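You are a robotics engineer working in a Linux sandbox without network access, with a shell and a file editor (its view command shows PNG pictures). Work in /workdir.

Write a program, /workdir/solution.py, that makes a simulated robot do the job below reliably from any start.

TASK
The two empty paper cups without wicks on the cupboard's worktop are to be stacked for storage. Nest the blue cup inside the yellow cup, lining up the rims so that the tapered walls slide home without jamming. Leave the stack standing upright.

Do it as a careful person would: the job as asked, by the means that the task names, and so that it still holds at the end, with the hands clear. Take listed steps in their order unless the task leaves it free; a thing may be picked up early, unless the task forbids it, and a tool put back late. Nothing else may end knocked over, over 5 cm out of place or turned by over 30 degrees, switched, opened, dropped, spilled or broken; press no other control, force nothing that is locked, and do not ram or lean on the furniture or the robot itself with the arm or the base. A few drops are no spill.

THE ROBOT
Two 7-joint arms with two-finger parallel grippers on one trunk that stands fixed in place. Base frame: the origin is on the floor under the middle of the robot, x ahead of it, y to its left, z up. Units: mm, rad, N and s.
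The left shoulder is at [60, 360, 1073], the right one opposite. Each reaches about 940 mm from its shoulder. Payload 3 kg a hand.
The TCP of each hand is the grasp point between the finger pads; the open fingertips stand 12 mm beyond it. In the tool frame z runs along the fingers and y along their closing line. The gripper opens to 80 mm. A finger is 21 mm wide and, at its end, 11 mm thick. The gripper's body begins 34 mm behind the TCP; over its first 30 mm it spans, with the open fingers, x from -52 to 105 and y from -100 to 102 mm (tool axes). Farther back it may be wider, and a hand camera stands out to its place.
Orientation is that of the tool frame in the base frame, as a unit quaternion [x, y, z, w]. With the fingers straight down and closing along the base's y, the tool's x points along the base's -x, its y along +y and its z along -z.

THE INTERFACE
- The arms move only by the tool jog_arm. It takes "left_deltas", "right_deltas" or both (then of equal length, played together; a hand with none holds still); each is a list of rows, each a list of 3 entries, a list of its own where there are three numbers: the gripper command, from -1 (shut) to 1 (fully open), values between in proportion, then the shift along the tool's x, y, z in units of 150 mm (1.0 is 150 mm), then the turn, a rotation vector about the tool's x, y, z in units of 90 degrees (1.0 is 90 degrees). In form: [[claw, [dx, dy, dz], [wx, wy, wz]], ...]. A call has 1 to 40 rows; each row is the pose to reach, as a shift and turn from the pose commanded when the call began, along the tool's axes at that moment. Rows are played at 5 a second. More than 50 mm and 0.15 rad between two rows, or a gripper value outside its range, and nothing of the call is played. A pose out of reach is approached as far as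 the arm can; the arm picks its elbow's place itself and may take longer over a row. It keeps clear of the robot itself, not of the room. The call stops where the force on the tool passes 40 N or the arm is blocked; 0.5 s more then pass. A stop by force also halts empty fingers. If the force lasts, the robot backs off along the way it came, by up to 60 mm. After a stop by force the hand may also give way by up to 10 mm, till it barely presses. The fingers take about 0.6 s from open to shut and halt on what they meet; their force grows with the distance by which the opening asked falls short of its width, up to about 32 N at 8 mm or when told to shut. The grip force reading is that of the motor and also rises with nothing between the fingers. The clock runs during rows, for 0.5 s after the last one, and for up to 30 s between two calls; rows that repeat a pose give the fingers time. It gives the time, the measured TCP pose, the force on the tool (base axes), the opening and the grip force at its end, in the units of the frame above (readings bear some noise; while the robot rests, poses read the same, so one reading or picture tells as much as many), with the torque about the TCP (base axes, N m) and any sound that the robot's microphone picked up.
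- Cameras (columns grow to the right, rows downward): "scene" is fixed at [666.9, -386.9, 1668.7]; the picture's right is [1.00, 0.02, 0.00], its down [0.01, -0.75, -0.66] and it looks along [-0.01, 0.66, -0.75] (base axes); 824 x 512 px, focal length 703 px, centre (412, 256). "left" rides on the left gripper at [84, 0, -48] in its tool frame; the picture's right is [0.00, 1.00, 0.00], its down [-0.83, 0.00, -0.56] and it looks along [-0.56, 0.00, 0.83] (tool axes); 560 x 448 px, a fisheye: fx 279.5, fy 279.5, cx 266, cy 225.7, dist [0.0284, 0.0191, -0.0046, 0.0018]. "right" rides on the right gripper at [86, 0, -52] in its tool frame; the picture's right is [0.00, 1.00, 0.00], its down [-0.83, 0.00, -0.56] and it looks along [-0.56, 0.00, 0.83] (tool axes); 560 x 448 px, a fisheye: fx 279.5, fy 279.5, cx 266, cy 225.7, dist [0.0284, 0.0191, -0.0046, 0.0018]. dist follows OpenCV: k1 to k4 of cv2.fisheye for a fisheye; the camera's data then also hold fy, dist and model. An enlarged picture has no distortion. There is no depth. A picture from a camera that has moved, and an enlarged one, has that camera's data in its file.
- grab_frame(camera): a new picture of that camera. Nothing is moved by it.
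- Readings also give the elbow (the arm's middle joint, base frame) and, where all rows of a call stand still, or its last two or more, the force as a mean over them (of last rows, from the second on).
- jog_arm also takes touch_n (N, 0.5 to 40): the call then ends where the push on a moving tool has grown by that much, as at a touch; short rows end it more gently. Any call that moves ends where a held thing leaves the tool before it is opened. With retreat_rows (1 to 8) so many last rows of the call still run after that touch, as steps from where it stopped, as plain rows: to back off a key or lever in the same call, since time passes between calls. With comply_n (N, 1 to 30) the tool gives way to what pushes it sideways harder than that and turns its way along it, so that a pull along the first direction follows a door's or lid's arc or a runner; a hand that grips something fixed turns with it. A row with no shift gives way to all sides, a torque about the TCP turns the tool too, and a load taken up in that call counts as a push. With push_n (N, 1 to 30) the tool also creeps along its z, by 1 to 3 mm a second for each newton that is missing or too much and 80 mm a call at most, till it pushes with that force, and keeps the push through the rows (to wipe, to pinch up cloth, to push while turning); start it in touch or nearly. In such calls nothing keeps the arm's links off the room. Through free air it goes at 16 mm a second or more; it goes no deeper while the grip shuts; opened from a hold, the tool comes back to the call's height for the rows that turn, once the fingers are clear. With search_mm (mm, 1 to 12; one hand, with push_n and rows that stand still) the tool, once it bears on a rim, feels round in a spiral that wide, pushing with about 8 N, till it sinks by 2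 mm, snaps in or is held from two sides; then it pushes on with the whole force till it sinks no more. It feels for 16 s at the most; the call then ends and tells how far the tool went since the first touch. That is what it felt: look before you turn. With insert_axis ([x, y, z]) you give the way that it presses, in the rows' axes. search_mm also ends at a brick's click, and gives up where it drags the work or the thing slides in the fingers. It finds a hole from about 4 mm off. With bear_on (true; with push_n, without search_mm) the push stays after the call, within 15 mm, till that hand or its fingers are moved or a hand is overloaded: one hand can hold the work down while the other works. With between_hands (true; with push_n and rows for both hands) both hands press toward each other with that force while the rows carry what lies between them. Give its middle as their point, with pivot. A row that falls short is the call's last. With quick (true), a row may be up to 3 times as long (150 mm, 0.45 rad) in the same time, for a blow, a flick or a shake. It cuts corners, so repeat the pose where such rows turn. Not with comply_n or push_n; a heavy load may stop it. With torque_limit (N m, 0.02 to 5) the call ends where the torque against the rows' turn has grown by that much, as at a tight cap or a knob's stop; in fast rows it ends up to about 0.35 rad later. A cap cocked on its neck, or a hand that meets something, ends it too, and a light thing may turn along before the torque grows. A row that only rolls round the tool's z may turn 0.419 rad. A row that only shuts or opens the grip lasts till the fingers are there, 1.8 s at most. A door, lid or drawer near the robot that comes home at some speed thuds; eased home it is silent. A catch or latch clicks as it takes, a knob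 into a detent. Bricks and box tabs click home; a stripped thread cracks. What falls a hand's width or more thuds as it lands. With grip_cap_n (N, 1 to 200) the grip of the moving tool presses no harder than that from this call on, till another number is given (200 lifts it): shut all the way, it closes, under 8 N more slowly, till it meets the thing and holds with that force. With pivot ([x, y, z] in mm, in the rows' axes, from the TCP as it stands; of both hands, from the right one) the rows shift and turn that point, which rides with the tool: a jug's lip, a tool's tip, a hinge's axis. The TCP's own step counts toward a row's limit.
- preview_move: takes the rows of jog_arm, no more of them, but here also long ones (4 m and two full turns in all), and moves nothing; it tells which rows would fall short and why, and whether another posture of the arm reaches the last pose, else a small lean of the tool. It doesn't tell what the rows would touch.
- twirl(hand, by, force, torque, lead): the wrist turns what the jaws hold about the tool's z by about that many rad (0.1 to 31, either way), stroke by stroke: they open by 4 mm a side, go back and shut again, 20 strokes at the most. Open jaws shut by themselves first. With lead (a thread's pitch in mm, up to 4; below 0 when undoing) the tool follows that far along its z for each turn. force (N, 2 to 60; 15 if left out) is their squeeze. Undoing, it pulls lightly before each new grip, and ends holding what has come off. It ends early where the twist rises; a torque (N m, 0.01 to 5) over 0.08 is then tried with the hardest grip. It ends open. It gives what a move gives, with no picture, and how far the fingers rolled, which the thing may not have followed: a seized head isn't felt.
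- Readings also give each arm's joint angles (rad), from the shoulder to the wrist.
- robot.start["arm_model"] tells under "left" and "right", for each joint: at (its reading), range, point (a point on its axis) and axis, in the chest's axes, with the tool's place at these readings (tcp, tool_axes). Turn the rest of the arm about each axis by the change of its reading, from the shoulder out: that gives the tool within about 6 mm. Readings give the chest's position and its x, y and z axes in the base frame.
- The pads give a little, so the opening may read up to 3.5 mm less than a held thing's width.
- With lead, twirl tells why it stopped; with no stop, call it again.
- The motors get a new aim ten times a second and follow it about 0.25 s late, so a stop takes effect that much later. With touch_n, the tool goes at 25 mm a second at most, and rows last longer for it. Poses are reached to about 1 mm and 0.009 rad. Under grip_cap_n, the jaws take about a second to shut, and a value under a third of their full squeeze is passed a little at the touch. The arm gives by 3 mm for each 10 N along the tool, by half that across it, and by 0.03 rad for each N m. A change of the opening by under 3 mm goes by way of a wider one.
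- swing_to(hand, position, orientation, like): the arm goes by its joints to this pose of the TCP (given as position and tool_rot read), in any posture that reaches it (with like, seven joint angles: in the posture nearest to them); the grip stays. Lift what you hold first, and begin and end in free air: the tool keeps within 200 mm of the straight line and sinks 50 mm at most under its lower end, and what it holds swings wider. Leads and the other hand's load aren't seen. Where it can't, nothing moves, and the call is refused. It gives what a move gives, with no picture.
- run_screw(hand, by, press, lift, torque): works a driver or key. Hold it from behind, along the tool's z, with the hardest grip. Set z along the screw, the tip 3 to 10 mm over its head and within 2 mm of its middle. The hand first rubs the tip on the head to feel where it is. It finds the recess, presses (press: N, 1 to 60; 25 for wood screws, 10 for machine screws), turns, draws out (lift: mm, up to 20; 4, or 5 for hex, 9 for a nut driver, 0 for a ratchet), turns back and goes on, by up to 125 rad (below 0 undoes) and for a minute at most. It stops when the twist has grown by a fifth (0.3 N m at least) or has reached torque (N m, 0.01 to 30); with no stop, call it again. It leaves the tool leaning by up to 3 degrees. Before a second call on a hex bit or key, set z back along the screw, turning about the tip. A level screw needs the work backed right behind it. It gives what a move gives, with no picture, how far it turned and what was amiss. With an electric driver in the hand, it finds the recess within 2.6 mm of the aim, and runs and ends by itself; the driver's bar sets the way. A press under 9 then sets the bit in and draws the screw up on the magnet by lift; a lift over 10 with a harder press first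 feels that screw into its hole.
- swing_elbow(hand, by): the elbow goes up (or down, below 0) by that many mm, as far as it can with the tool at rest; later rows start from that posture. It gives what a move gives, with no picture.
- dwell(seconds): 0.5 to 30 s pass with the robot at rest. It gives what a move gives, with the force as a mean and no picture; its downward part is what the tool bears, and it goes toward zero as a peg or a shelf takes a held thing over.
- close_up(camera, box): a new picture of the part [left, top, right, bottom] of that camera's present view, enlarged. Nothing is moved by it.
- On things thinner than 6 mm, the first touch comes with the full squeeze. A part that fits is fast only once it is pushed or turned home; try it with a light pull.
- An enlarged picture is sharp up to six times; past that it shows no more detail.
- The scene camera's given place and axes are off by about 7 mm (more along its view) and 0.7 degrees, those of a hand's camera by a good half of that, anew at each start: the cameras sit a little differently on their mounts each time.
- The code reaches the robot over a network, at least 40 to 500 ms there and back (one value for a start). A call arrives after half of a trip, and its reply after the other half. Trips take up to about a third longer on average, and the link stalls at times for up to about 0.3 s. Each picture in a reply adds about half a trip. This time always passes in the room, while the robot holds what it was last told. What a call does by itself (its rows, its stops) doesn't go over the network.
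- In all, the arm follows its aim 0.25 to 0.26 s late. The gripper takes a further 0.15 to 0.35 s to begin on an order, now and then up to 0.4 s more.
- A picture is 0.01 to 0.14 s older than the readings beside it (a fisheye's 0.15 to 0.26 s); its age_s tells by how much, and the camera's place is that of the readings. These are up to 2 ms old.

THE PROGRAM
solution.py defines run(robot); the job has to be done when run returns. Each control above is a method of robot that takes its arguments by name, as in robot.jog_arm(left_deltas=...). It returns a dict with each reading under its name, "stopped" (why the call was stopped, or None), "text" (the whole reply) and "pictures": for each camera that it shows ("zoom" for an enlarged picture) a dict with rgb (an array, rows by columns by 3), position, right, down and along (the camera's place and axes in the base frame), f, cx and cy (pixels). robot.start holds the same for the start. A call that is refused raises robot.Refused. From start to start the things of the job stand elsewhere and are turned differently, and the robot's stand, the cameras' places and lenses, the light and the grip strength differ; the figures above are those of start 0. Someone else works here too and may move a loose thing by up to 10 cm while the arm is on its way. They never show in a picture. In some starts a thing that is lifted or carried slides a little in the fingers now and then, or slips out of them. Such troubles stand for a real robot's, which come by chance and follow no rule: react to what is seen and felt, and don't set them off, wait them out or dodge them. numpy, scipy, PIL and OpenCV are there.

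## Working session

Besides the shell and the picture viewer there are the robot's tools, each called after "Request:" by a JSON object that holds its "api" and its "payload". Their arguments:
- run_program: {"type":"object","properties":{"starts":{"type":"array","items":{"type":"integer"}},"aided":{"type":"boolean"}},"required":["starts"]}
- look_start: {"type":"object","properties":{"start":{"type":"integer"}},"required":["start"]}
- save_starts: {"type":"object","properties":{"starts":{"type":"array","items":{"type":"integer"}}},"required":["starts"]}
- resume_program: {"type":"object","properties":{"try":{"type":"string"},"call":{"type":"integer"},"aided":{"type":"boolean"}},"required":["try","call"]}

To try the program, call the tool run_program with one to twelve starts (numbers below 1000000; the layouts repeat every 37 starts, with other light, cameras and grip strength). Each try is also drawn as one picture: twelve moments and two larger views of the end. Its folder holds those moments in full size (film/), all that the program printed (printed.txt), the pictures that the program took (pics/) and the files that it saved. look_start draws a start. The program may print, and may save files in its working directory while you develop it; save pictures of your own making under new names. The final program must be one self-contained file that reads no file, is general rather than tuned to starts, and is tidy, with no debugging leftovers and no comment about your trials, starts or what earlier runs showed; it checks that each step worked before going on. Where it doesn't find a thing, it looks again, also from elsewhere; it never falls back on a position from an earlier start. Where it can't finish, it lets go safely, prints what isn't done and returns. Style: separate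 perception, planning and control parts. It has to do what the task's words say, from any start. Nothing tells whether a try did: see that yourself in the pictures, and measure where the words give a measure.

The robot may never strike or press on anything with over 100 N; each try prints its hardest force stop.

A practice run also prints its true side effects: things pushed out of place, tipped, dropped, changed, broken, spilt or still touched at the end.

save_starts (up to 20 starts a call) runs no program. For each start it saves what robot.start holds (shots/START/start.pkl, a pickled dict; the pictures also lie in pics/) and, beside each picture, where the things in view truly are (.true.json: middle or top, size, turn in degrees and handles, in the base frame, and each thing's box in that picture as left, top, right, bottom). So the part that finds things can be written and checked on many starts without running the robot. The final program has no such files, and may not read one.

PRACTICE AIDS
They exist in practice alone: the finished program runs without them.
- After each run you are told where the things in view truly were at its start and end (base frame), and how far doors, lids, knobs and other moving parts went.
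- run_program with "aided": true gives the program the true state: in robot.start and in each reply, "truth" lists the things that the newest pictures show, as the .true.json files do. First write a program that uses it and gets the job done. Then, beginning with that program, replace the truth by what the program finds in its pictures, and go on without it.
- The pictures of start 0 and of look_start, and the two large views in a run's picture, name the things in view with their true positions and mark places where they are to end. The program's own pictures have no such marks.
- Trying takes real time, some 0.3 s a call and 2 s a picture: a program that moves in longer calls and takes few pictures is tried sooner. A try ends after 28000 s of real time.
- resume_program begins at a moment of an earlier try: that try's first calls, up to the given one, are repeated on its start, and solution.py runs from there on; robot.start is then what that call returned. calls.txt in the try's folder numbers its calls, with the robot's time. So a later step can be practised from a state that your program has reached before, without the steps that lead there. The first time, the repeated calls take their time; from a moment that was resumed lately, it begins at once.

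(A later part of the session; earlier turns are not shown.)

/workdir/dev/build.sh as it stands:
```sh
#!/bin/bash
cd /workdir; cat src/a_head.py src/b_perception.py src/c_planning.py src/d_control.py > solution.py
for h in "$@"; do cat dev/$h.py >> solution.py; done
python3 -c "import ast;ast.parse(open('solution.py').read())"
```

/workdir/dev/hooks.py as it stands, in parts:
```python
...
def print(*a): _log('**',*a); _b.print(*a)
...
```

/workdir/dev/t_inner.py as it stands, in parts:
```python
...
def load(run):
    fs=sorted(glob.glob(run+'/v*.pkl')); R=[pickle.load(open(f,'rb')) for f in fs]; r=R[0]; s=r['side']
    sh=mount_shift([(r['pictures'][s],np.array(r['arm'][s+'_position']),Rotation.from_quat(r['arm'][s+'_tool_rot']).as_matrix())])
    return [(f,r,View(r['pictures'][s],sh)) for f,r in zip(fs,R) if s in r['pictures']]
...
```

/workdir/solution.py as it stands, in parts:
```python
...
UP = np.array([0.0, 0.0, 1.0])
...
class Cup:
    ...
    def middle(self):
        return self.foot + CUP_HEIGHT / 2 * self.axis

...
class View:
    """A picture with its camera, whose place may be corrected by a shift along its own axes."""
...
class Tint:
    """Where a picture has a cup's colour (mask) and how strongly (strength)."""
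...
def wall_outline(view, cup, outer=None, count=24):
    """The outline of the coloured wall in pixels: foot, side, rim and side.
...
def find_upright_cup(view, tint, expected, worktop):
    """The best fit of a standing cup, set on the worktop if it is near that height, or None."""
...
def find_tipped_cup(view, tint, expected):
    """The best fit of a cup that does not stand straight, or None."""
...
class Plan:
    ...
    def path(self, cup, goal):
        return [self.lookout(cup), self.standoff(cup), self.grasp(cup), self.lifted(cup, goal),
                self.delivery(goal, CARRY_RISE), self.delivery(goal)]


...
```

Request:
{"api": "run_program", "payload": {"starts": [53,41,48,45,40,39,43,51,46,47], "aided": true}}

```text
start 53: the program ran to its end; ended at 103 s after 68 calls; force stops 0; side effects: none; picture: runs/041_start53/film.png
truly, at the start (base frame, mm): paper cup middle [589.0, -373.0, 950.0], turned 123.0 degrees; spare cup top [410.0, -571.0, 915.0], turned 126.0 degrees; paper cup middle [410.0, -571.0, 950.0], turned 126.0 degrees; box lid middle [680.0, -664.0, 982.0], turned -134.0 degrees; gift box middle [680.0, -664.0, 946.0], turned -134.0 degrees
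truly, at the end (base frame, mm): paper cup middle [407.0, -579.0, 978.0], turned 80.0 degrees; spare cup top [407.0, -579.0, 915.0], turned 125.0 degrees; paper cup middle [407.0, -579.0, 950.0], turned 125.0 degrees
Setback: the blue cup is not where it was seen.
Done: the blue cup is nested in the yellow one, and the stack stands upright.
[27.5=29/0] 28/0F1 28/0F-1 28/0F-0 [27.0=28/0]

start 41: the program ran to its end; ended at 133 s after 75 calls; force stops 0; side effects: none; picture: runs/041_start41/film.png
truly, at the start (base frame, mm): paper cup middle [871.0, 167.0, 950.0], turned 51.0 degrees; spare cup top [589.0, -171.0, 915.0], turned 36.0 degrees; paper cup middle [589.0, -171.0, 950.0], turned 36.0 degrees; index card middle [697.0, 180.0, 911.0], turned -91.0 degrees; index card middle [697.0, 350.0, 911.0], turned -93.0 degrees
truly, at the end (base frame, mm): paper cup middle [589.0, -171.0, 978.0], turned 10.0 degrees; spare cup top [589.0, -171.0, 915.0], turned 32.0 degrees
truly, parts that move: dial turns from 0 (shut) to 355 (open) degrees: 0 at the start, 0 to 0 on the way, 0 at the end
Setback: the blue cup is not where it was seen.
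Done: the blue cup is nested in the yellow one, and the stack stands upright.
[28.7=29/-0] 28/0F3 28/0F3 28/0F1 [28.0=28/0]

start 48: the program ran to its end; ended at 105 s after 67 calls; force stops 0; side effects: none; picture: runs/041_start48/film.png
truly, at the start (base frame, mm): paper cup middle [813.0, -153.0, 950.0], turned 124.0 degrees; spare cup top [805.0, -38.0, 915.0], turned -17.0 degrees; index card middle [660.0, 122.0, 911.0], turned -91.0 degrees; index card middle [660.0, 292.0, 911.0], turned -93.0 degrees; box lid middle [950.0, -218.0, 982.0], turned -89.0 degrees; paper cup middle [805.0, -38.0, 950.0], turned -17.0 degrees; gift box middle [950.0, -218.0, 946.0], turned -89.0 degrees
truly, at the end (base frame, mm): paper cup middle [805.0, -37.0, 977.0], turned 133.0 degrees; spare cup top [805.0, -37.0, 915.0], turned -25.0 degrees
truly, parts that move: dial turns from 0 (shut) to 355 (open) degrees: 0 at the start, 0 to 0 on the way, 0 at the end
Done: the blue cup is nested in the yellow one, and the stack stands upright.
[33.3=34/-8] 28/-2F4 26/0F5 27/0F4 [26.0=27/0]

start 45: the program ran to its end; ended at 172 s after 114 calls; force stops 0; side effects: none; picture: runs/041_start45/film.png
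truly, at the start (base frame, mm): paper cup middle [789.0, 60.0, 950.0], turned -16.0 degrees; spare cup top [725.0, -158.0, 915.0], turned -83.0 degrees; paper cup middle [725.0, -158.0, 950.0], turned -83.0 degrees; index card middle [752.0, 230.0, 911.0], turned -91.0 degrees; index card middle [752.0, 400.0, 911.0], turned -92.0 degrees; ink pad middle [850.0, 330.0, 917.0], turned -90.0 degrees
truly, at the end (base frame, mm): paper cup middle [728.0, -156.0, 977.0], turned -28.0 degrees; spare cup top [728.0, -156.0, 915.0], turned -73.0 degrees
truly, parts that move: dial turns from 0 (shut) to 355 (open) degrees: 0 at the start, 0 to 0 on the way, 0 at the end
Done: the blue cup is nested in the yellow one, and the stack stands upright.
[34.5=35/10] 32/9F1 33/9F1 32/9F2 [31.8=32/9] 33/9F2 33/7F3 32/8F3 [32.3=33/8] 26/0F5 26/0F2 27/0F2 [27.3=27/0]

start 40: the program ran to its end; ended at 138 s after 87 calls; force stops 0; side effects: none; picture: runs/041_start40/film.png
truly, at the start (base frame, mm): paper cup middle [740.0, -5.0, 950.0], turned 5.0 degrees; spare cup top [668.0, -149.0, 915.0], turned 50.0 degrees; index card middle [591.0, 180.0, 911.0], turned -91.0 degrees; index card middle [591.0, 350.0, 911.0], turned -93.0 degrees; paper cup middle [668.0, -149.0, 950.0], turned 50.0 degrees; ink pad middle [850.0, 280.0, 917.0], turned -90.0 degrees
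truly, at the end (base frame, mm): paper cup middle [667.0, -150.0, 978.0], turned -4.0 degrees; spare cup top [667.0, -150.0, 915.0], turned 41.0 degrees; index card middle [591.0, 350.0, 911.0], turned -93.0 degrees
truly, parts that move: dial turns from 0 (shut) to 355 (open) degrees: 0 at the start, 0 to 0 on the way, 0 at the end
Done: the blue cup is nested in the yellow one, and the stack stands upright.
[33.6=34/-8] 30/-4F3 30/-3F1 30/-2F1 [29.7=30/-2] 28/0F1 28/0F2 27/0F0 [27.3=28/0]

start 39: the program ran to its end; ended at 101 s after 71 calls; force stops 0; side effects: none; picture: runs/041_start39/film.png
truly, at the start (base frame, mm): paper cup middle [871.0, 85.0, 950.0], turned -76.0 degrees; spare cup top [709.0, -126.0, 915.0], turned 99.0 degrees; paper cup middle [709.0, -126.0, 950.0], turned 99.0 degrees; index card middle [742.0, 180.0, 911.0], turned -91.0 degrees; index card middle [742.0, 350.0, 911.0], turned -93.0 degrees; ink pad middle [850.0, 280.0, 917.0], turned -90.0 degrees; rubber stamp middle [850.0, 400.0, 942.0], turned -90.0 degrees
truly, at the end (base frame, mm): paper cup middle [706.0, -127.0, 978.0], turned -97.0 degrees; spare cup top [706.0, -127.0, 915.0], turned 106.0 degrees
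truly, parts that move: dial turns from 0 (shut) to 355 (open) degrees: 0 at the start, 0 to 0 on the way, 0 at the end
Setback: the blue cup is not where it was seen.
Done: the blue cup is nested in the yellow one, and the stack stands upright.
[32.4=33/6] 28/-0F3 28/-0F3 28/-0F5 [26.9=28/-0]

start 43: the program ran to its end; ended at 103 s after 68 calls; force stops 0; side effects: none; picture: runs/041_start43/film.png
truly, at the start (base frame, mm): paper cup middle [752.0, 121.0, 950.0], turned 2.0 degrees; spare cup top [766.0, 31.0, 915.0], turned -9.0 degrees; index card middle [619.0, 180.0, 911.0], turned -91.0 degrees; index card middle [619.0, 350.0, 911.0], turned -93.0 degrees; paper cup middle [766.0, 31.0, 950.0], turned -9.0 degrees; box lid middle [909.0, -160.0, 982.0], turned -89.0 degrees; ink pad middle [850.0, 280.0, 917.0], turned -90.0 degrees; rubber stamp middle [850.0, 400.0, 942.0], turned -90.0 degrees
truly, at the end (base frame, mm): paper cup middle [766.0, 30.0, 978.0], turned -4.0 degrees; spare cup top [766.0, 30.0, 915.0], turned -4.0 degrees; index card middle [619.0, 350.0, 911.0], turned -93.0 degrees
truly, parts that move: dial turns from 0 (shut) to 355 (open) degrees: 0 at the start, 0 to 0 on the way, 0 at the end
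Done: the blue cup is nested in the yellow one, and the stack stands upright.
[32.1=32/3] 27/0F3 28/0F4 28/0F3 [27.3=28/0]

start 51: the program ran to its end; ended at 103 s after 68 calls; force stops 0; side effects: none; picture: runs/041_start51/film.png
truly, at the start (base frame, mm): paper cup middle [813.0, 53.0, 950.0], turned 13.0 degrees; spare cup top [745.0, -200.0, 915.0], turned 58.0 degrees; paper cup middle [745.0, -200.0, 950.0], turned 58.0 degrees; index card middle [660.0, 137.0, 911.0], turned -91.0 degrees; index card middle [660.0, 307.0, 911.0], turned -93.0 degrees; ink pad middle [850.0, 280.0, 917.0], turned -90.0 degrees; box lid middle [950.0, -203.0, 982.0], turned -89.0 degrees; rubber stamp middle [850.0, 400.0, 942.0], turned -90.0 degrees; gift box middle [950.0, -203.0, 946.0], turned -89.0 degrees; box lid middle [950.0, -3.0, 982.0], turned -86.0 degrees
truly, at the end (base frame, mm): paper cup middle [745.0, -199.0, 979.0], turned 14.0 degrees; spare cup top [745.0, -199.0, 915.0], turned 59.0 degrees
truly, parts that move: dial turns from 0 (shut) to 355 (open) degrees: 0 at the start, 0 to 0 on the way, 0 at the end
Done: the blue cup is nested in the yellow one, and the stack stands upright.
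[28.8=29/0] 28/0F3 28/0F0 28/0F2 [28.2=29/0]

start 46: the program ran to its end; ended at 118 s after 67 calls; force stops 0; side effects: none; picture: runs/041_start46/film.png
truly, at the start (base frame, mm): paper cup middle [756.0, 298.0, 950.0], turned 51.0 degrees; spare cup top [652.0, -12.0, 915.0], turned -3.0 degrees; index card middle [660.0, 279.0, 911.0], turned -91.0 degrees; index card middle [660.0, 449.0, 911.0], turned -93.0 degrees; paper cup middle [652.0, -12.0, 950.0], turned -3.0 degrees; seedless watermelon candle middle [690.0, 580.0, 947.0], turned 180.0 degrees
truly, at the end (base frame, mm): paper cup middle [651.0, -11.0, 978.0], turned 24.0 degrees; spare cup top [651.0, -11.0, 915.0], turned 2.0 degrees
truly, parts that move: dial turns from 0 (shut) to 355 (open) degrees: 0 at the start, 0 to 0 on the way, 0 at the end
Done: the blue cup is nested in the yellow one, and the stack stands upright.
[30.8=32/2] 28/-0F2 28/-0F1 28/-0F2 [27.6=28/-0]

start 47: the program ran to its end; ended at 117 s after 68 calls; force stops 0; side effects: none; picture: runs/041_start47/film.png
truly, at the start (base frame, mm): paper cup middle [555.0, -400.0, 950.0], turned 76.0 degrees; spare cup top [433.0, -359.0, 915.0], turned 63.0 degrees; paper cup middle [433.0, -359.0, 950.0], turned 63.0 degrees
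truly, at the end (base frame, mm): paper cup middle [435.0, -361.0, 977.0], turned 63.0 degrees; spare cup top [435.0, -361.0, 915.0], turned 63.0 degrees; paper cup middle [435.0, -361.0, 950.0], turned 63.0 degrees
Done: the blue cup is nested in the yellow one, and the stack stands upright.
[30.4=32/4] 29/2F1 27/0F0 27/0F-0 [26.1=27/0]
```

```bash
cd /workdir; python3 - <<'E'
import glob,re,ast,numpy as np
for d in sorted(glob.glob('runs/041_*')):
    L=open(d+'/log.txt').read().splitlines(); out=[]; cup=None; pos=None
    for i,l in enumerate(L):
        if l.startswith('  pic'):
            t=ast.literal_eval(l[l.index('['):]); t.sort(key=lambda c:-c[0][2]); cup=np.array(t[0][0]) if t else cup
            if '>press' in L[i-1]: out.append(str((pos-cup)[:2].round().astype(int).tolist()))
        m=re.match(r'[\d.]+ (\S+) [lr] (\[.*?\])',l)
        if m:
            pos=np.array(ast.literal_eval(m[2]))
            if m[1].endswith('push_home>feel') and 'press' in L[i+1]: out.append('| '+str((pos-cup)[:2].round().astype(int).tolist())+' :')
    print(d[-7:],[l[5:].split(' wall')[0] for l in L if l.startswith('PLAN')][-1],*out)
E
```

```text
start39 left lean 25 | [2, -2] : [3, -3] [4, -2] [3, -4]
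start40 right lean 15 | [6, 2] : [7, 2] [7, 2] [7, 2] | [6, 3] : [6, 3] [6, 4] [6, 3]
start41 left lean 30 | [4, -5] : [4, -5] [4, -5] [5, -6]
start43 left lean 15 | [7, -3] : [7, -2] [7, -2] [6, -2]
start45 right lean 35 | [6, 1] : [5, 2] [5, 2] [5, 2] | [8, 2] : [8, 3] [7, 3] [7, 3] | [7, 1] : [7, 2] [7, 2] [7, 2]
start46 left lean 15 | [7, -4] : [6, -3] [6, -3] [7, -3]
start47 right lean 15 | [7, 0] : [6, 0] [5, 0] [4, 1]
start48 right lean 25 | [2, 1] : [2, 1] [2, 1] [2, 1]
start51 right lean 40 | [7, 1] : [7, 1] [6, 2] [7, 1]
start53 right lean 15 | [5, -3] : [5, -3] [3, -3] [3, -2]
```

```bash
cd /workdir; dev/build.sh; sed -n '1,30p' solution.py; grep -n "HOME_\|EASE_\|SEATED" solution.py; sed -n '/def rim_pose/,$p' solution.py; awk '{ if (length($0)>120) print FILENAME": "FNR }' solution.py
```

```text
"""Nest the blue paper cup in the yellow one and leave the stack standing.

A paper cup crumples when squeezed across its rim, so it is pinched by its wall, one finger
inside and one outside, and it is pushed home with both fingertips on its rim. Cups are found
by fitting the outline of their coloured wall to the pictures.
Units are mm, rad, N and s, in the base frame unless said otherwise.
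"""
from contextlib import suppress
from dataclasses import dataclass
from itertools import product

import cv2
import numpy as np
from scipy.ndimage import map_coordinates
from scipy.optimize import least_squares
from scipy.spatial.transform import Rotation

UP = np.array([0.0, 0.0, 1.0])
OTHER_CUP = {"yellow": "blue", "blue": "yellow"}

# The shape of a cup.
CUP_HEIGHT = 81.0
FOOT_RADIUS = 27.2
TAPER = 0.099          # growth of the radius per mm of height
BEAD_HEIGHT = 80.3     # the rolled rim: a ring of this height, radius and half thickness
BEAD_RADIUS = 36.2
BEAD_TUBE = 1.2
NESTED_RISE = (22.0, 36.0)   # how much higher a nested cup stands than the one around it
SEATED_RISE = 29.0           # the most by which it does so in its deepest seat

29:SEATED_RISE = 29.0           # the most by which it does so in its deepest seat
587:HOME_FORCES = (14.0, 19.0, 24.0)   # no harder than need be, lest the walls wedge
588:HOME_TWIST = np.radians([0, 6, 12, 6, 0, -6, -12, -6] * 2 + [0])
589:EASE_PER_NEWTON = 0.65   # the lift that takes a push off
708:        self._play([self._offset(pose.swung(centre, angle)) for angle in HOME_TWIST],
710:        self.move(self.pose.shifted(EASE_PER_NEWTON * force * UP))
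991:        for force in HOME_FORCES:
994:            if rise < SEATED_RISE:
    def rim_pose(self):
        """A pose within reach at which the fingertips rest on the blue cup's rim."""
        for pose in press_poses(self.arm.side, self.cups["blue"].rim):
            if self.arm.can_follow([pose.shifted(30 * UP), pose]):
                return pose
        raise DeadEnd("the stack is out of reach")

    def inspect(self):
        """Draw back and see the blue cup standing in the yellow one; tell how much higher it stands."""
        self.arm.go(drawn_back(self.rim_pose(), 40, 70))
        blue = self.note_stack(self.arm.look())
        if blue is None:
            self.doubted.update(OTHER_CUP)
            raise Setback("the blue cup is not seen in the yellow one")
        return (blue.foot - self.cups["yellow"].foot)[2]

    def push_home(self, force):
        """Work the blue cup down with the fingertips on both sides of its rim."""
        pose = self.rim_pose()
        self.arm.opening = ON_RIM
        self.arm.go(pose.shifted(25 * UP))
        if self.arm.feel(pose.shifted(8 * UP), 5) or not self.arm.feel(pose.shifted(-7 * UP), 1.5):
            raise Setback("the fingertips missed the blue cup's rim")
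        for _ in range(3):
            self.arm.press(self.cups["blue"].rim, force)
        self.arm.go(pose.shifted(25 * UP), step=12)

    def seat(self):
        """Push the blue cup till it is seen in its deepest seat, or is nested and goes no deeper."""
        self.inspect()
        for force in HOME_FORCES:
            self.push_home(force)
            rise = self.inspect()
            if rise < SEATED_RISE:
                return
        if rise > max(NESTED_RISE):
            raise DeadEnd("the blue cup did not slide home")

    # The whole job

    def attempt(self):
        """Do what remains to be done, going by where the cups are seen."""
        for colour in OTHER_CUP:
            if colour in self.doubted:
                self.search(colour)
        for colour in OTHER_CUP:
            if not self.cups[colour].upright:
                self.stand_up(colour)
        if not self.cups["blue"].stands_in(self.cups["yellow"]):
            self.take("blue", self.cups["yellow"].foot)
            self.line_up()
            self.lower_in()
        self.seat()

    def stand_back(self):
        """Bring the working hand well away from the cups."""
        if self.arm is not None:
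            with suppress(Setback):
                self.withdraw()
                self.arm.park()

    def do(self):
        """Work till the stack stands; return the setback that ended the work, if any."""
        self.first_look()
        patience = PATIENCE
        while True:
            try:
                self.attempt()
                return None
            except Setback as setback:
                print(f"Setback: {setback}.")
                with suppress(Setback):
                    self.withdraw()
                patience -= setback.weight
                if patience <= 0:
                    return setback


def run(robot):
    job = Job(robot)
    setback = job.do()
    job.stand_back()
    if setback is None:
        print("Done: the blue cup is nested in the yellow one, and the stack stands upright.")
    else:
        print(f"Not done: the blue cup is not nested home in the yellow one, since {setback}.")
```

```bash
cd /workdir; sed -i 's/A paper cup crumples when squeezed across its rim/A paper cup gives way when squeezed across its rim/; s/^EASE_PER_NEWTON = 0.65   # the lift that takes a push off/EASE_PER_NEWTON = 0.65   # mm of lift that take one newton of a push off/' src/a_head.py src/d_control.py; dev/build.sh; head -6 solution.py; md5sum solution.py; cp solution.py dev/good_v3.py
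```

```text
"""Nest the blue paper cup in the yellow one and leave the stack standing.

A paper cup gives way when squeezed across its rim, so it is pinched by its wall, one finger
inside and one outside, and it is pushed home with both fingertips on its rim. Cups are found
by fitting the outline of their coloured wall to the pictures.
Units are mm, rad, N and s, in the base frame unless said otherwise.
c4935026584249f620272724407cd04e  solution.py
```

Request:
{"api": "run_program", "payload": {"starts": [20,21,22,23,24,25,26,27,28,29]}}

```text
start 20: the program ran to its end; ended at 214 s after 113 calls; force stops 16, the hardest at 58 N; side effects: none; picture: runs/042_start20/film.png
truly, at the start (base frame, mm): paper cup middle [679.0, 98.0, 950.0], turned -176.0 degrees; spare cup top [686.0, -49.0, 915.0], turned 114.0 degrees; index card middle [597.0, 350.0, 911.0], turned -93.0 degrees; paper cup middle [686.0, -49.0, 950.0], turned 114.0 degrees; index card middle [597.0, 180.0, 911.0], turned -91.0 degrees; box lid middle [887.0, -160.0, 982.0], turned -89.0 degrees
truly, at the end (base frame, mm): paper cup middle [681.0, 78.0, 950.0], turned 172.0 degrees; spare cup top [686.0, -49.0, 915.0], turned 114.0 degrees; index card middle [597.0, 350.0, 911.0], turned -93.0 degrees
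truly, parts that move: dial turns from 0 (shut) to 355 (open) degrees: 0 at the start, 0 to 0 on the way, 0 at the end
Setback: the yellow cup's opening is out of reach.
Setback: the right arm did not get to its pose.
Setback: the right arm did not get to its pose.
Setback: the right arm did not get to its pose.
Setback: the right arm did not get to its pose.
Setback: the right arm did not get to its pose.
Setback: the right arm did not get to its pose.
Setback: the right arm did not get to its pose.
Setback: the right arm did not get to its pose.
Setback: the right arm did not get to its pose.
Setback: the right arm did not get to its pose.
Setback: the right arm did not get to its pose.
Setback: the right arm did not get to its pose.
Setback: the right arm did not get to its pose.
Setback: the right arm did not get to its pose.
Not done: the blue cup is not nested home in the yellow one, since the right arm did not get to its pose.

start 21: the program ran to its end; ended at 100 s after 63 calls; force stops 0; side effects: none; picture: runs/042_start21/film.png
truly, at the start (base frame, mm): paper cup middle [562.0, 216.0, 950.0], turned 109.0 degrees; spare cup top [649.0, -71.0, 915.0], turned -75.0 degrees; paper cup middle [649.0, -71.0, 950.0], turned -75.0 degrees; index card middle [660.0, 331.0, 911.0], turned -93.0 degrees; index card middle [660.0, 161.0, 911.0], turned -91.0 degrees
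truly, at the end (base frame, mm): paper cup middle [648.0, -72.0, 978.0], turned 88.0 degrees; spare cup top [648.0, -72.0, 915.0], turned -70.0 degrees
Done: the blue cup is nested in the yellow one, and the stack stands upright.

start 22: the program ran to its end; ended at 98 s after 63 calls; force stops 0; side effects: none; picture: runs/042_start22/film.png
truly, at the start (base frame, mm): paper cup middle [691.0, 47.0, 950.0], turned -134.0 degrees; spare cup top [581.0, -76.0, 915.0], turned 60.0 degrees; index card middle [660.0, 190.0, 911.0], turned -91.0 degrees; paper cup middle [581.0, -76.0, 950.0], turned 60.0 degrees; index card middle [660.0, 360.0, 911.0], turned -93.0 degrees; ink pad middle [850.0, 330.0, 917.0], turned -90.0 degrees
truly, at the end (base frame, mm): paper cup middle [580.0, -77.0, 978.0], turned -147.0 degrees; spare cup top [580.0, -77.0, 915.0], turned 56.0 degrees
truly, parts that move: dial turns from 0 (shut) to 355 (open) degrees: 0 at the start, 0 to 0 on the way, 0 at the end
Setback: the blue cup is not where it was seen.
Done: the blue cup is nested in the yellow one, and the stack stands upright.

start 23: the program ran to its end; ended at 187 s after 120 calls; force stops 0; side effects: none; picture: runs/042_start23/film.png
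truly, at the start (base frame, mm): paper cup middle [625.0, 204.0, 950.0], turned 175.0 degrees; spare cup top [684.0, -142.0, 915.0], turned -172.0 degrees; paper cup middle [684.0, -142.0, 950.0], turned -172.0 degrees; index card middle [660.0, 350.0, 911.0], turned -91.0 degrees; box lid middle [950.0, 10.0, 982.0], turned -89.0 degrees
truly, at the end (base frame, mm): paper cup middle [683.0, -143.0, 978.0], turned 122.0 degrees; spare cup top [683.0, -143.0, 915.0], turned -171.0 degrees
Setback: the cup slipped out of the fingers.
Setback: the cup slipped out of the fingers.
Setback: the cup slipped out of the fingers.
Done: the blue cup is nested in the yellow one, and the stack stands upright.

start 24: the program ran to its end; ended at 107 s after 62 calls; force stops 0; side effects: none; picture: runs/042_start24/film.png
truly, at the start (base frame, mm): paper cup middle [733.0, 127.0, 950.0], turned 146.0 degrees; spare cup top [583.0, -159.0, 915.0], turned -123.0 degrees; paper cup middle [583.0, -159.0, 950.0], turned -123.0 degrees; index card middle [620.0, 230.0, 911.0], turned -91.0 degrees; box lid middle [910.0, -110.0, 982.0], turned -89.0 degrees; index card middle [620.0, 400.0, 911.0], turned -93.0 degrees; gift box middle [910.0, -110.0, 946.0], turned -89.0 degrees
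truly, at the end (base frame, mm): paper cup middle [583.0, -158.0, 978.0], turned 121.0 degrees; spare cup top [583.0, -158.0, 915.0], turned -126.0 degrees; index card middle [620.0, 400.0, 911.0], turned -93.0 degrees
truly, parts that move: dial turns from 0 (shut) to 355 (open) degrees: 0 at the start, 0 to 0 on the way, 0 at the end
Done: the blue cup is nested in the yellow one, and the stack stands upright.

start 25: the program ran to its end; ended at 99 s after 59 calls; force stops 0; side effects: none; picture: runs/042_start25/film.png
truly, at the start (base frame, mm): paper cup middle [700.0, 36.0, 950.0], turned -137.0 degrees; spare cup top [570.0, -187.0, 915.0], turned 64.0 degrees; paper cup middle [570.0, -187.0, 950.0], turned 64.0 degrees; index card middle [585.0, 230.0, 911.0], turned -91.0 degrees
truly, at the end (base frame, mm): paper cup middle [572.0, -186.0, 978.0], turned -157.0 degrees; spare cup top [572.0, -186.0, 915.0], turned 68.0 degrees; index card middle [585.0, 400.0, 911.0], turned -93.0 degrees; paper cup middle [572.0, -186.0, 950.0], turned 68.0 degrees; index card middle [585.0, 230.0, 911.0], turned -91.0 degrees
truly, parts that move: dial turns from 0 (shut) to 355 (open) degrees: 0 at the start, 0 to 0 on the way, 0 at the end
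Done: the blue cup is nested in the yellow one, and the stack stands upright.

start 26: the program ran to its end; ended at 131 s after 82 calls; force stops 0; side effects: none; picture: runs/042_start26/film.png
truly, at the start (base frame, mm): paper cup middle [648.0, -125.0, 950.0], turned 45.0 degrees; spare cup top [798.0, -200.0, 915.0], turned 143.0 degrees; paper cup middle [798.0, -200.0, 950.0], turned 143.0 degrees; index card middle [710.0, 135.0, 911.0], turned -91.0 degrees
truly, at the end (base frame, mm): paper cup middle [799.0, -200.0, 978.0], turned 36.0 degrees; spare cup top [799.0, -200.0, 915.0], turned 149.0 degrees
Done: the blue cup is nested in the yellow one, and the stack stands upright.

start 27: the program ran to its end; ended at 93 s after 63 calls; force stops 0; side effects: none; picture: runs/042_start27/film.png
truly, at the start (base frame, mm): paper cup middle [821.0, -101.0, 950.0], turned -78.0 degrees; spare cup top [591.0, -118.0, 915.0], turned -29.0 degrees; index card middle [660.0, 279.0, 911.0], turned -93.0 degrees; index card middle [660.0, 109.0, 911.0], turned -91.0 degrees; paper cup middle [591.0, -118.0, 950.0], turned -29.0 degrees; ink pad middle [850.0, 280.0, 917.0], turned -90.0 degrees
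truly, at the end (base frame, mm): paper cup middle [594.0, -118.0, 978.0], turned -73.0 degrees; spare cup top [594.0, -118.0, 915.0], turned -28.0 degrees
Done: the blue cup is nested in the yellow one, and the stack stands upright.

start 28: the program ran to its end; ended at 91 s after 59 calls; force stops 0; side effects: none; picture: runs/042_start28/film.png
truly, at the start (base frame, mm): paper cup middle [691.0, 122.0, 950.0], turned 24.0 degrees; spare cup top [726.0, -59.0, 915.0], turned -52.0 degrees; index card middle [660.0, 270.0, 911.0], turned -91.0 degrees; index card middle [660.0, 440.0, 911.0], turned -93.0 degrees; paper cup middle [726.0, -59.0, 950.0], turned -52.0 degrees; ink pad middle [850.0, 330.0, 917.0], turned -90.0 degrees; rubber stamp middle [850.0, 450.0, 942.0], turned -90.0 degrees
truly, at the end (base frame, mm): paper cup middle [726.0, -60.0, 978.0], turned 15.0 degrees; spare cup top [726.0, -60.0, 915.0], turned -52.0 degrees
truly, parts that move: dial turns from 0 (shut) to 355 (open) degrees: 0 at the start, 0 to 0 on the way, 0 at the end
Done: the blue cup is nested in the yellow one, and the stack stands upright.

start 29: the program ran to its end; ended at 89 s after 59 calls; force stops 0; side effects: none; picture: runs/042_start29/film.png
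truly, at the start (base frame, mm): paper cup middle [637.0, 31.0, 950.0], turned 133.0 degrees; spare cup top [687.0, -112.0, 915.0], turned -128.0 degrees; index card middle [579.0, 230.0, 911.0], turned -91.0 degrees; paper cup middle [687.0, -112.0, 950.0], turned -128.0 degrees; box lid middle [869.0, 90.0, 982.0], turned -86.0 degrees; index card middle [579.0, 400.0, 911.0], turned -93.0 degrees; box lid middle [869.0, -110.0, 982.0], turned -89.0 degrees; gift box middle [869.0, 90.0, 946.0], turned -86.0 degrees; gift box middle [869.0, -110.0, 946.0], turned -89.0 degrees; ink pad middle [850.0, 330.0, 917.0], turned -90.0 degrees
truly, at the end (base frame, mm): paper cup middle [689.0, -113.0, 978.0], turned 122.0 degrees; spare cup top [689.0, -113.0, 915.0], turned -125.0 degrees; index card middle [579.0, 400.0, 911.0], turned -93.0 degrees; index card middle [579.0, 230.0, 911.0], turned -91.0 degrees
Done: the blue cup is nested in the yellow one, and the stack stands upright.
```

View /workdir/runs/042_start20/film.png

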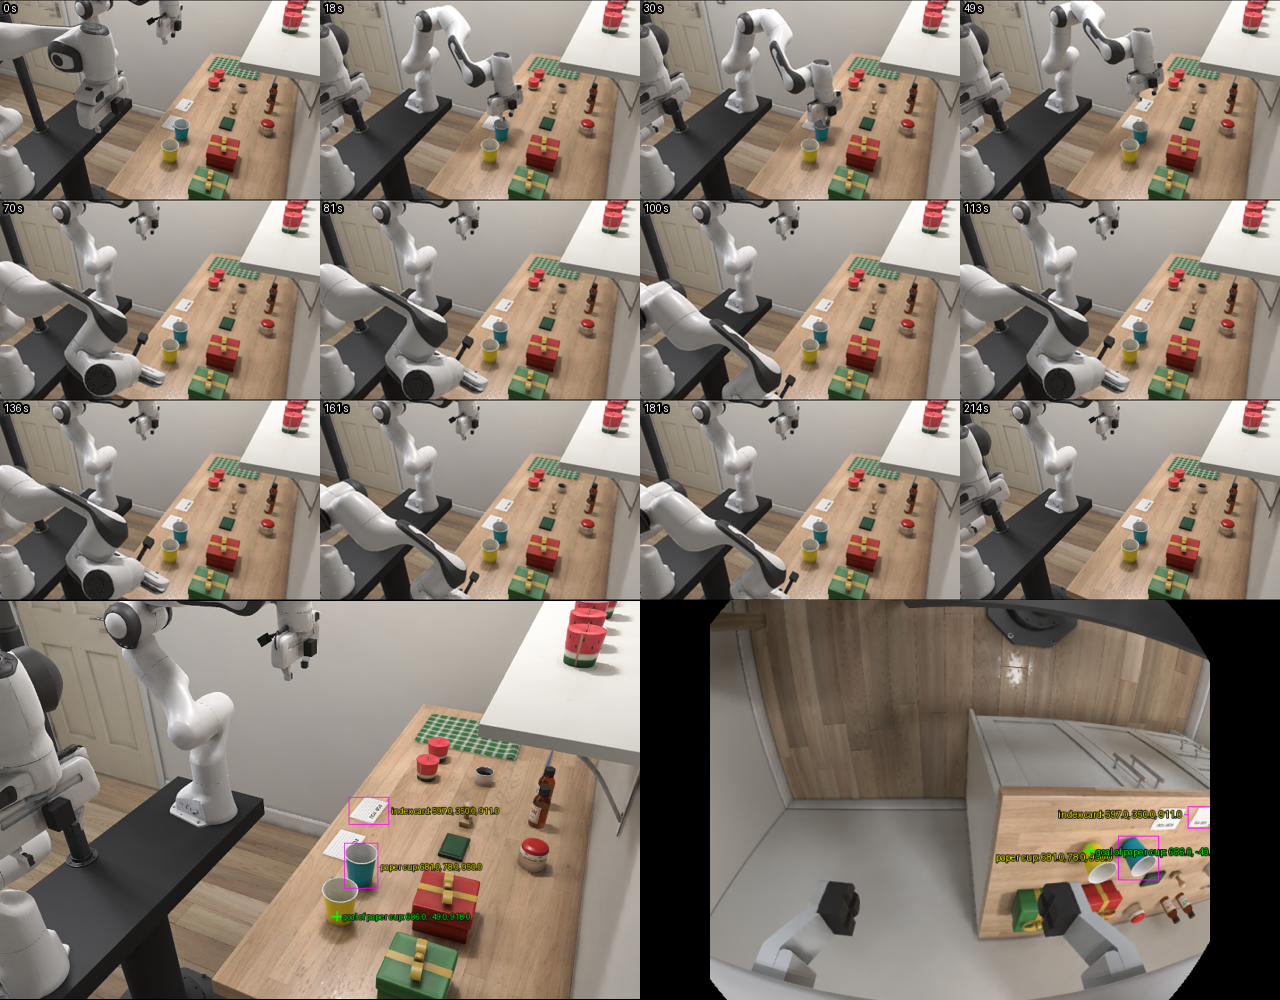

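```bash
cd /workdir; sed -n '1,70p' runs/042_start20/calls.txt | cut -c1-200; ls runs/042_start20/pics | grep png | tr '\n' ' '
```

```text
1 6.1 s jog_arm
2 6.5 s preview_move
3 8.5 s jog_arm
4 11.2 s jog_arm
5 12.7 s dwell
6 13.1 s grab_frame
7 16.0 s jog_arm
8 17.5 s dwell
9 17.9 s grab_frame
10 21.6 s jog_arm
11 23.1 s dwell
12 23.5 s grab_frame
13 28.7 s jog_arm
14 30.1 s dwell
15 32.3 s jog_arm
16 32.7 s preview_move
17 34.1 s jog_arm
18 35.5 s dwell
19 36.0 s grab_frame
20 42.9 s jog_arm
21 44.5 s jog_arm
22 46.2 s jog_arm
23 47.6 s dwell
24 49.1 s dwell
25 49.6 s grab_frame
26 55.6 s jog_arm
27 57.0 s jog_arm
28 57.4 s preview_move
29 60.5 s jog_arm
30 64.5 s jog_arm
31 66.1 s jog_arm
32 67.6 s jog_arm
33 70.0 s jog_arm
34 72.5 s preview_move
35 74.3 s jog_arm
36 75.8 s jog_arm
37 77.3 s jog_arm
38 78.8 s jog_arm
39 81.2 s jog_arm
40 83.2 s preview_move
41 85.0 s jog_arm
42 86.3 s jog_arm
43 87.5 s jog_arm
44 89.1 s jog_arm
45 91.5 s jog_arm
46 93.6 s preview_move
47 95.4 s jog_arm
48 96.7 s jog_arm
49 98.0 s jog_arm
50 99.5 s jog_arm
51 102.0 s jog_arm
52 103.9 s preview_move
53 105.8 s jog_arm
54 107.1 s jog_arm
55 108.4 s jog_arm
56 109.9 s jog_arm
57 112.3 s jog_arm
58 114.7 s preview_move
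59 116.5 s jog_arm
60 117.8 s jog_arm
61 119.1 s jog_arm
62 120.7 s jog_arm
63 123.0 s jog_arm
64 125.2 s preview_move
65 127.0 s jog_arm
66 128.3 s jog_arm
67 129.6 s jog_arm
68 131.1 s jog_arm
69 133.4 s jog_arm
70 135.3 s preview_move
000_left.png 000_right.png 000_scene.png 008_left.png 011_left.png 015_left.png 025_left.png 033_left.png 
```

```bash
cd /workdir; cat > dev/t20.py <<'E'
import sys,json; sys.path.insert(0,'.')
from solution import *
def pic(d,n):
    j=json.load(open(f'{d}/pics/{n}.json')); j['rgb']=cv2.imread(f'{d}/pics/{n}.png')[...,::-1].copy(); return j
d='runs/042_start20'
ims=[]
for n in ('008_left','025_left','033_left'):
    v=View(pic(d,n)); t=Tint(v,'yellow'); exp=Cup(np.array([686,-49,910.]),UP)
    u=find_upright_cup(v,t,exp,910.); p=find_tipped_cup(v,t,exp)
    im=v.rgb.astype(np.uint8)[...,::-1].copy()
    for c,col in((u,(0,255,0)),(p,(0,0,255))):
        print(n,None if c is None else (c.middle.round(),round(np.degrees(c.tilt)),round(c.score,2)))
        if c is not None: cv2.polylines(im,[wall_outline(v,c).reshape(-1,2).round().astype(np.int32)],True,col,1)
    ims.append(im)
cv2.imwrite('pics/m.png',np.hstack(ims))
E
python3 dev/t20.py
```

```text
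008_left (array([689., -50., 951.]), 0, np.float64(0.95))
008_left None
025_left None
025_left (array([ 727., -202.,  776.]), 68, np.float64(0.62))
033_left (array([689., -50., 950.]), 0, np.float64(0.92))
033_left None
```

View /workdir/pics/m.png

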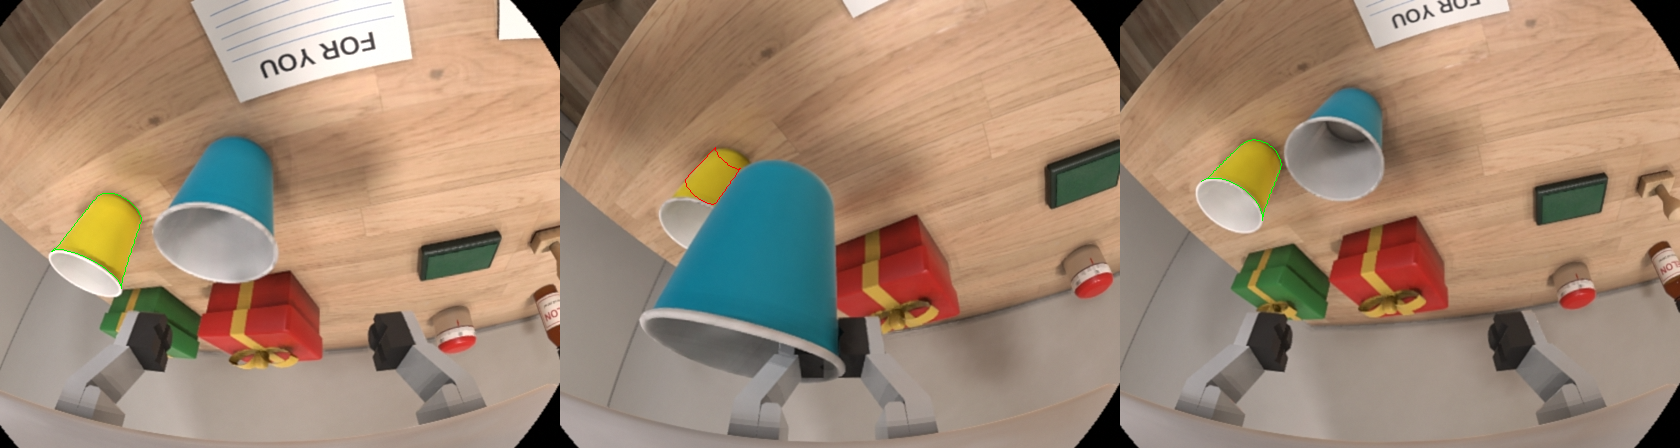

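```bash
cd /workdir; cat runs/0*/log.txt | grep -v "^ \|^\*\*\|^PLAN" | grep "stopped" | sed -E 's/^[0-9.]+ ([^ ]*>)?([a-z_]+) .*stopped in row [0-9]+ \([a-z ]+\): /\2: /' | cut -c1-60 | sort | uniq -c | sort -rn | head -20; grep -h "did not get" runs/0[0-3]*/printed.txt runs/04[01]*/printed.txt | wc -l; grep -l "did not get" runs/*/printed.txt; sed -n '1,14p' runs/042_start20/printed.txt | cut -c1-200
```

```text
    266 feel: the force on the tool changed by as much as was asked;
    139 move: the force on the tool changed by as much as was asked;
     15 go: the held thing left the tool; the commanded pose is now 
      1 withdraw: the held thing left the tool; the commanded pose i
      1 t 65.2 goal [ 552.3 -433.9  980. ] at [ 552.1 -434.4  985. ]
      1 t 57.3 goal [808.3 248.4 980. ] at [808.2 249.  997.5] ang 0
      1 t 50.3 goal [747.8 157.2 980. ] at [748.3 157.4 994.4] ang 0
      1 t 45.1 goal [ 747.8  157.2 1085. ] at [ 746.5  156.  1085. ]
      1 t 34.5 goal [ 775.7   34.4 1006. ] at [ 775.3   35.  1012. ]
      1 t 33.0 goal [ 435.3 -361.1 1006. ] at [ 435.9 -362.7 1011.8]
      1 t 32.1 goal [ 729.6   67.8 1006. ] at [ 730.    68.5 1016.6]
      1 t 32.1 goal [ 723.1 -157.1 1006. ] at [ 721.6 -156.9 1014.5]
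      1 t 31.6 goal [ 552.3 -432.9  980. ] at [ 552.  -433.4  984.9]
      1 t 30.3 goal [ 653.2  -12.8 1006. ] at [ 652.7  -13.3 1015.2]
      1 t 30.1 goal [ 666.   -80.1 1006. ] at [ 666.6  -80.5 1015.9]
      1 t 30.0 goal [ 777.1   33.8 1006. ] at [ 776.    33.4 1015.6]
      1 t 29.2 goal [ 630.5 -200.4 1006. ] at [ 631.2 -201.2 1017.7]
      1 t 28.7 goal [ 685.8 -188.  1006. ] at [ 685.8 -188.5 1017.9]
      1 t 28.5 goal [ 410.  -571.1 1006. ] at [ 410.9 -570.1 1017.7]
      1 t 28.4 goal [807.3 248.4 980. ] at [806.3 248.2 987.4] ang 0
0
runs/042_start20/printed.txt
Setback: the yellow cup's opening is out of reach.
Setback: the right arm did not get to its pose.
Setback: the right arm did not get to its pose.
Setback: the right arm did not get to its pose.
Setback: the right arm did not get to its pose.
Setback: the right arm did not get to its pose.
Setback: the right arm did not get to its pose.
Setback: the right arm did not get to its pose.
Setback: the right arm did not get to its pose.
Setback: the right arm did not get to its pose.
Setback: the right arm did not get to its pose.
Setback: the right arm did not get to its pose.
Setback: the right arm did not get to its pose.
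Setback: the right arm did not get to its pose.
```

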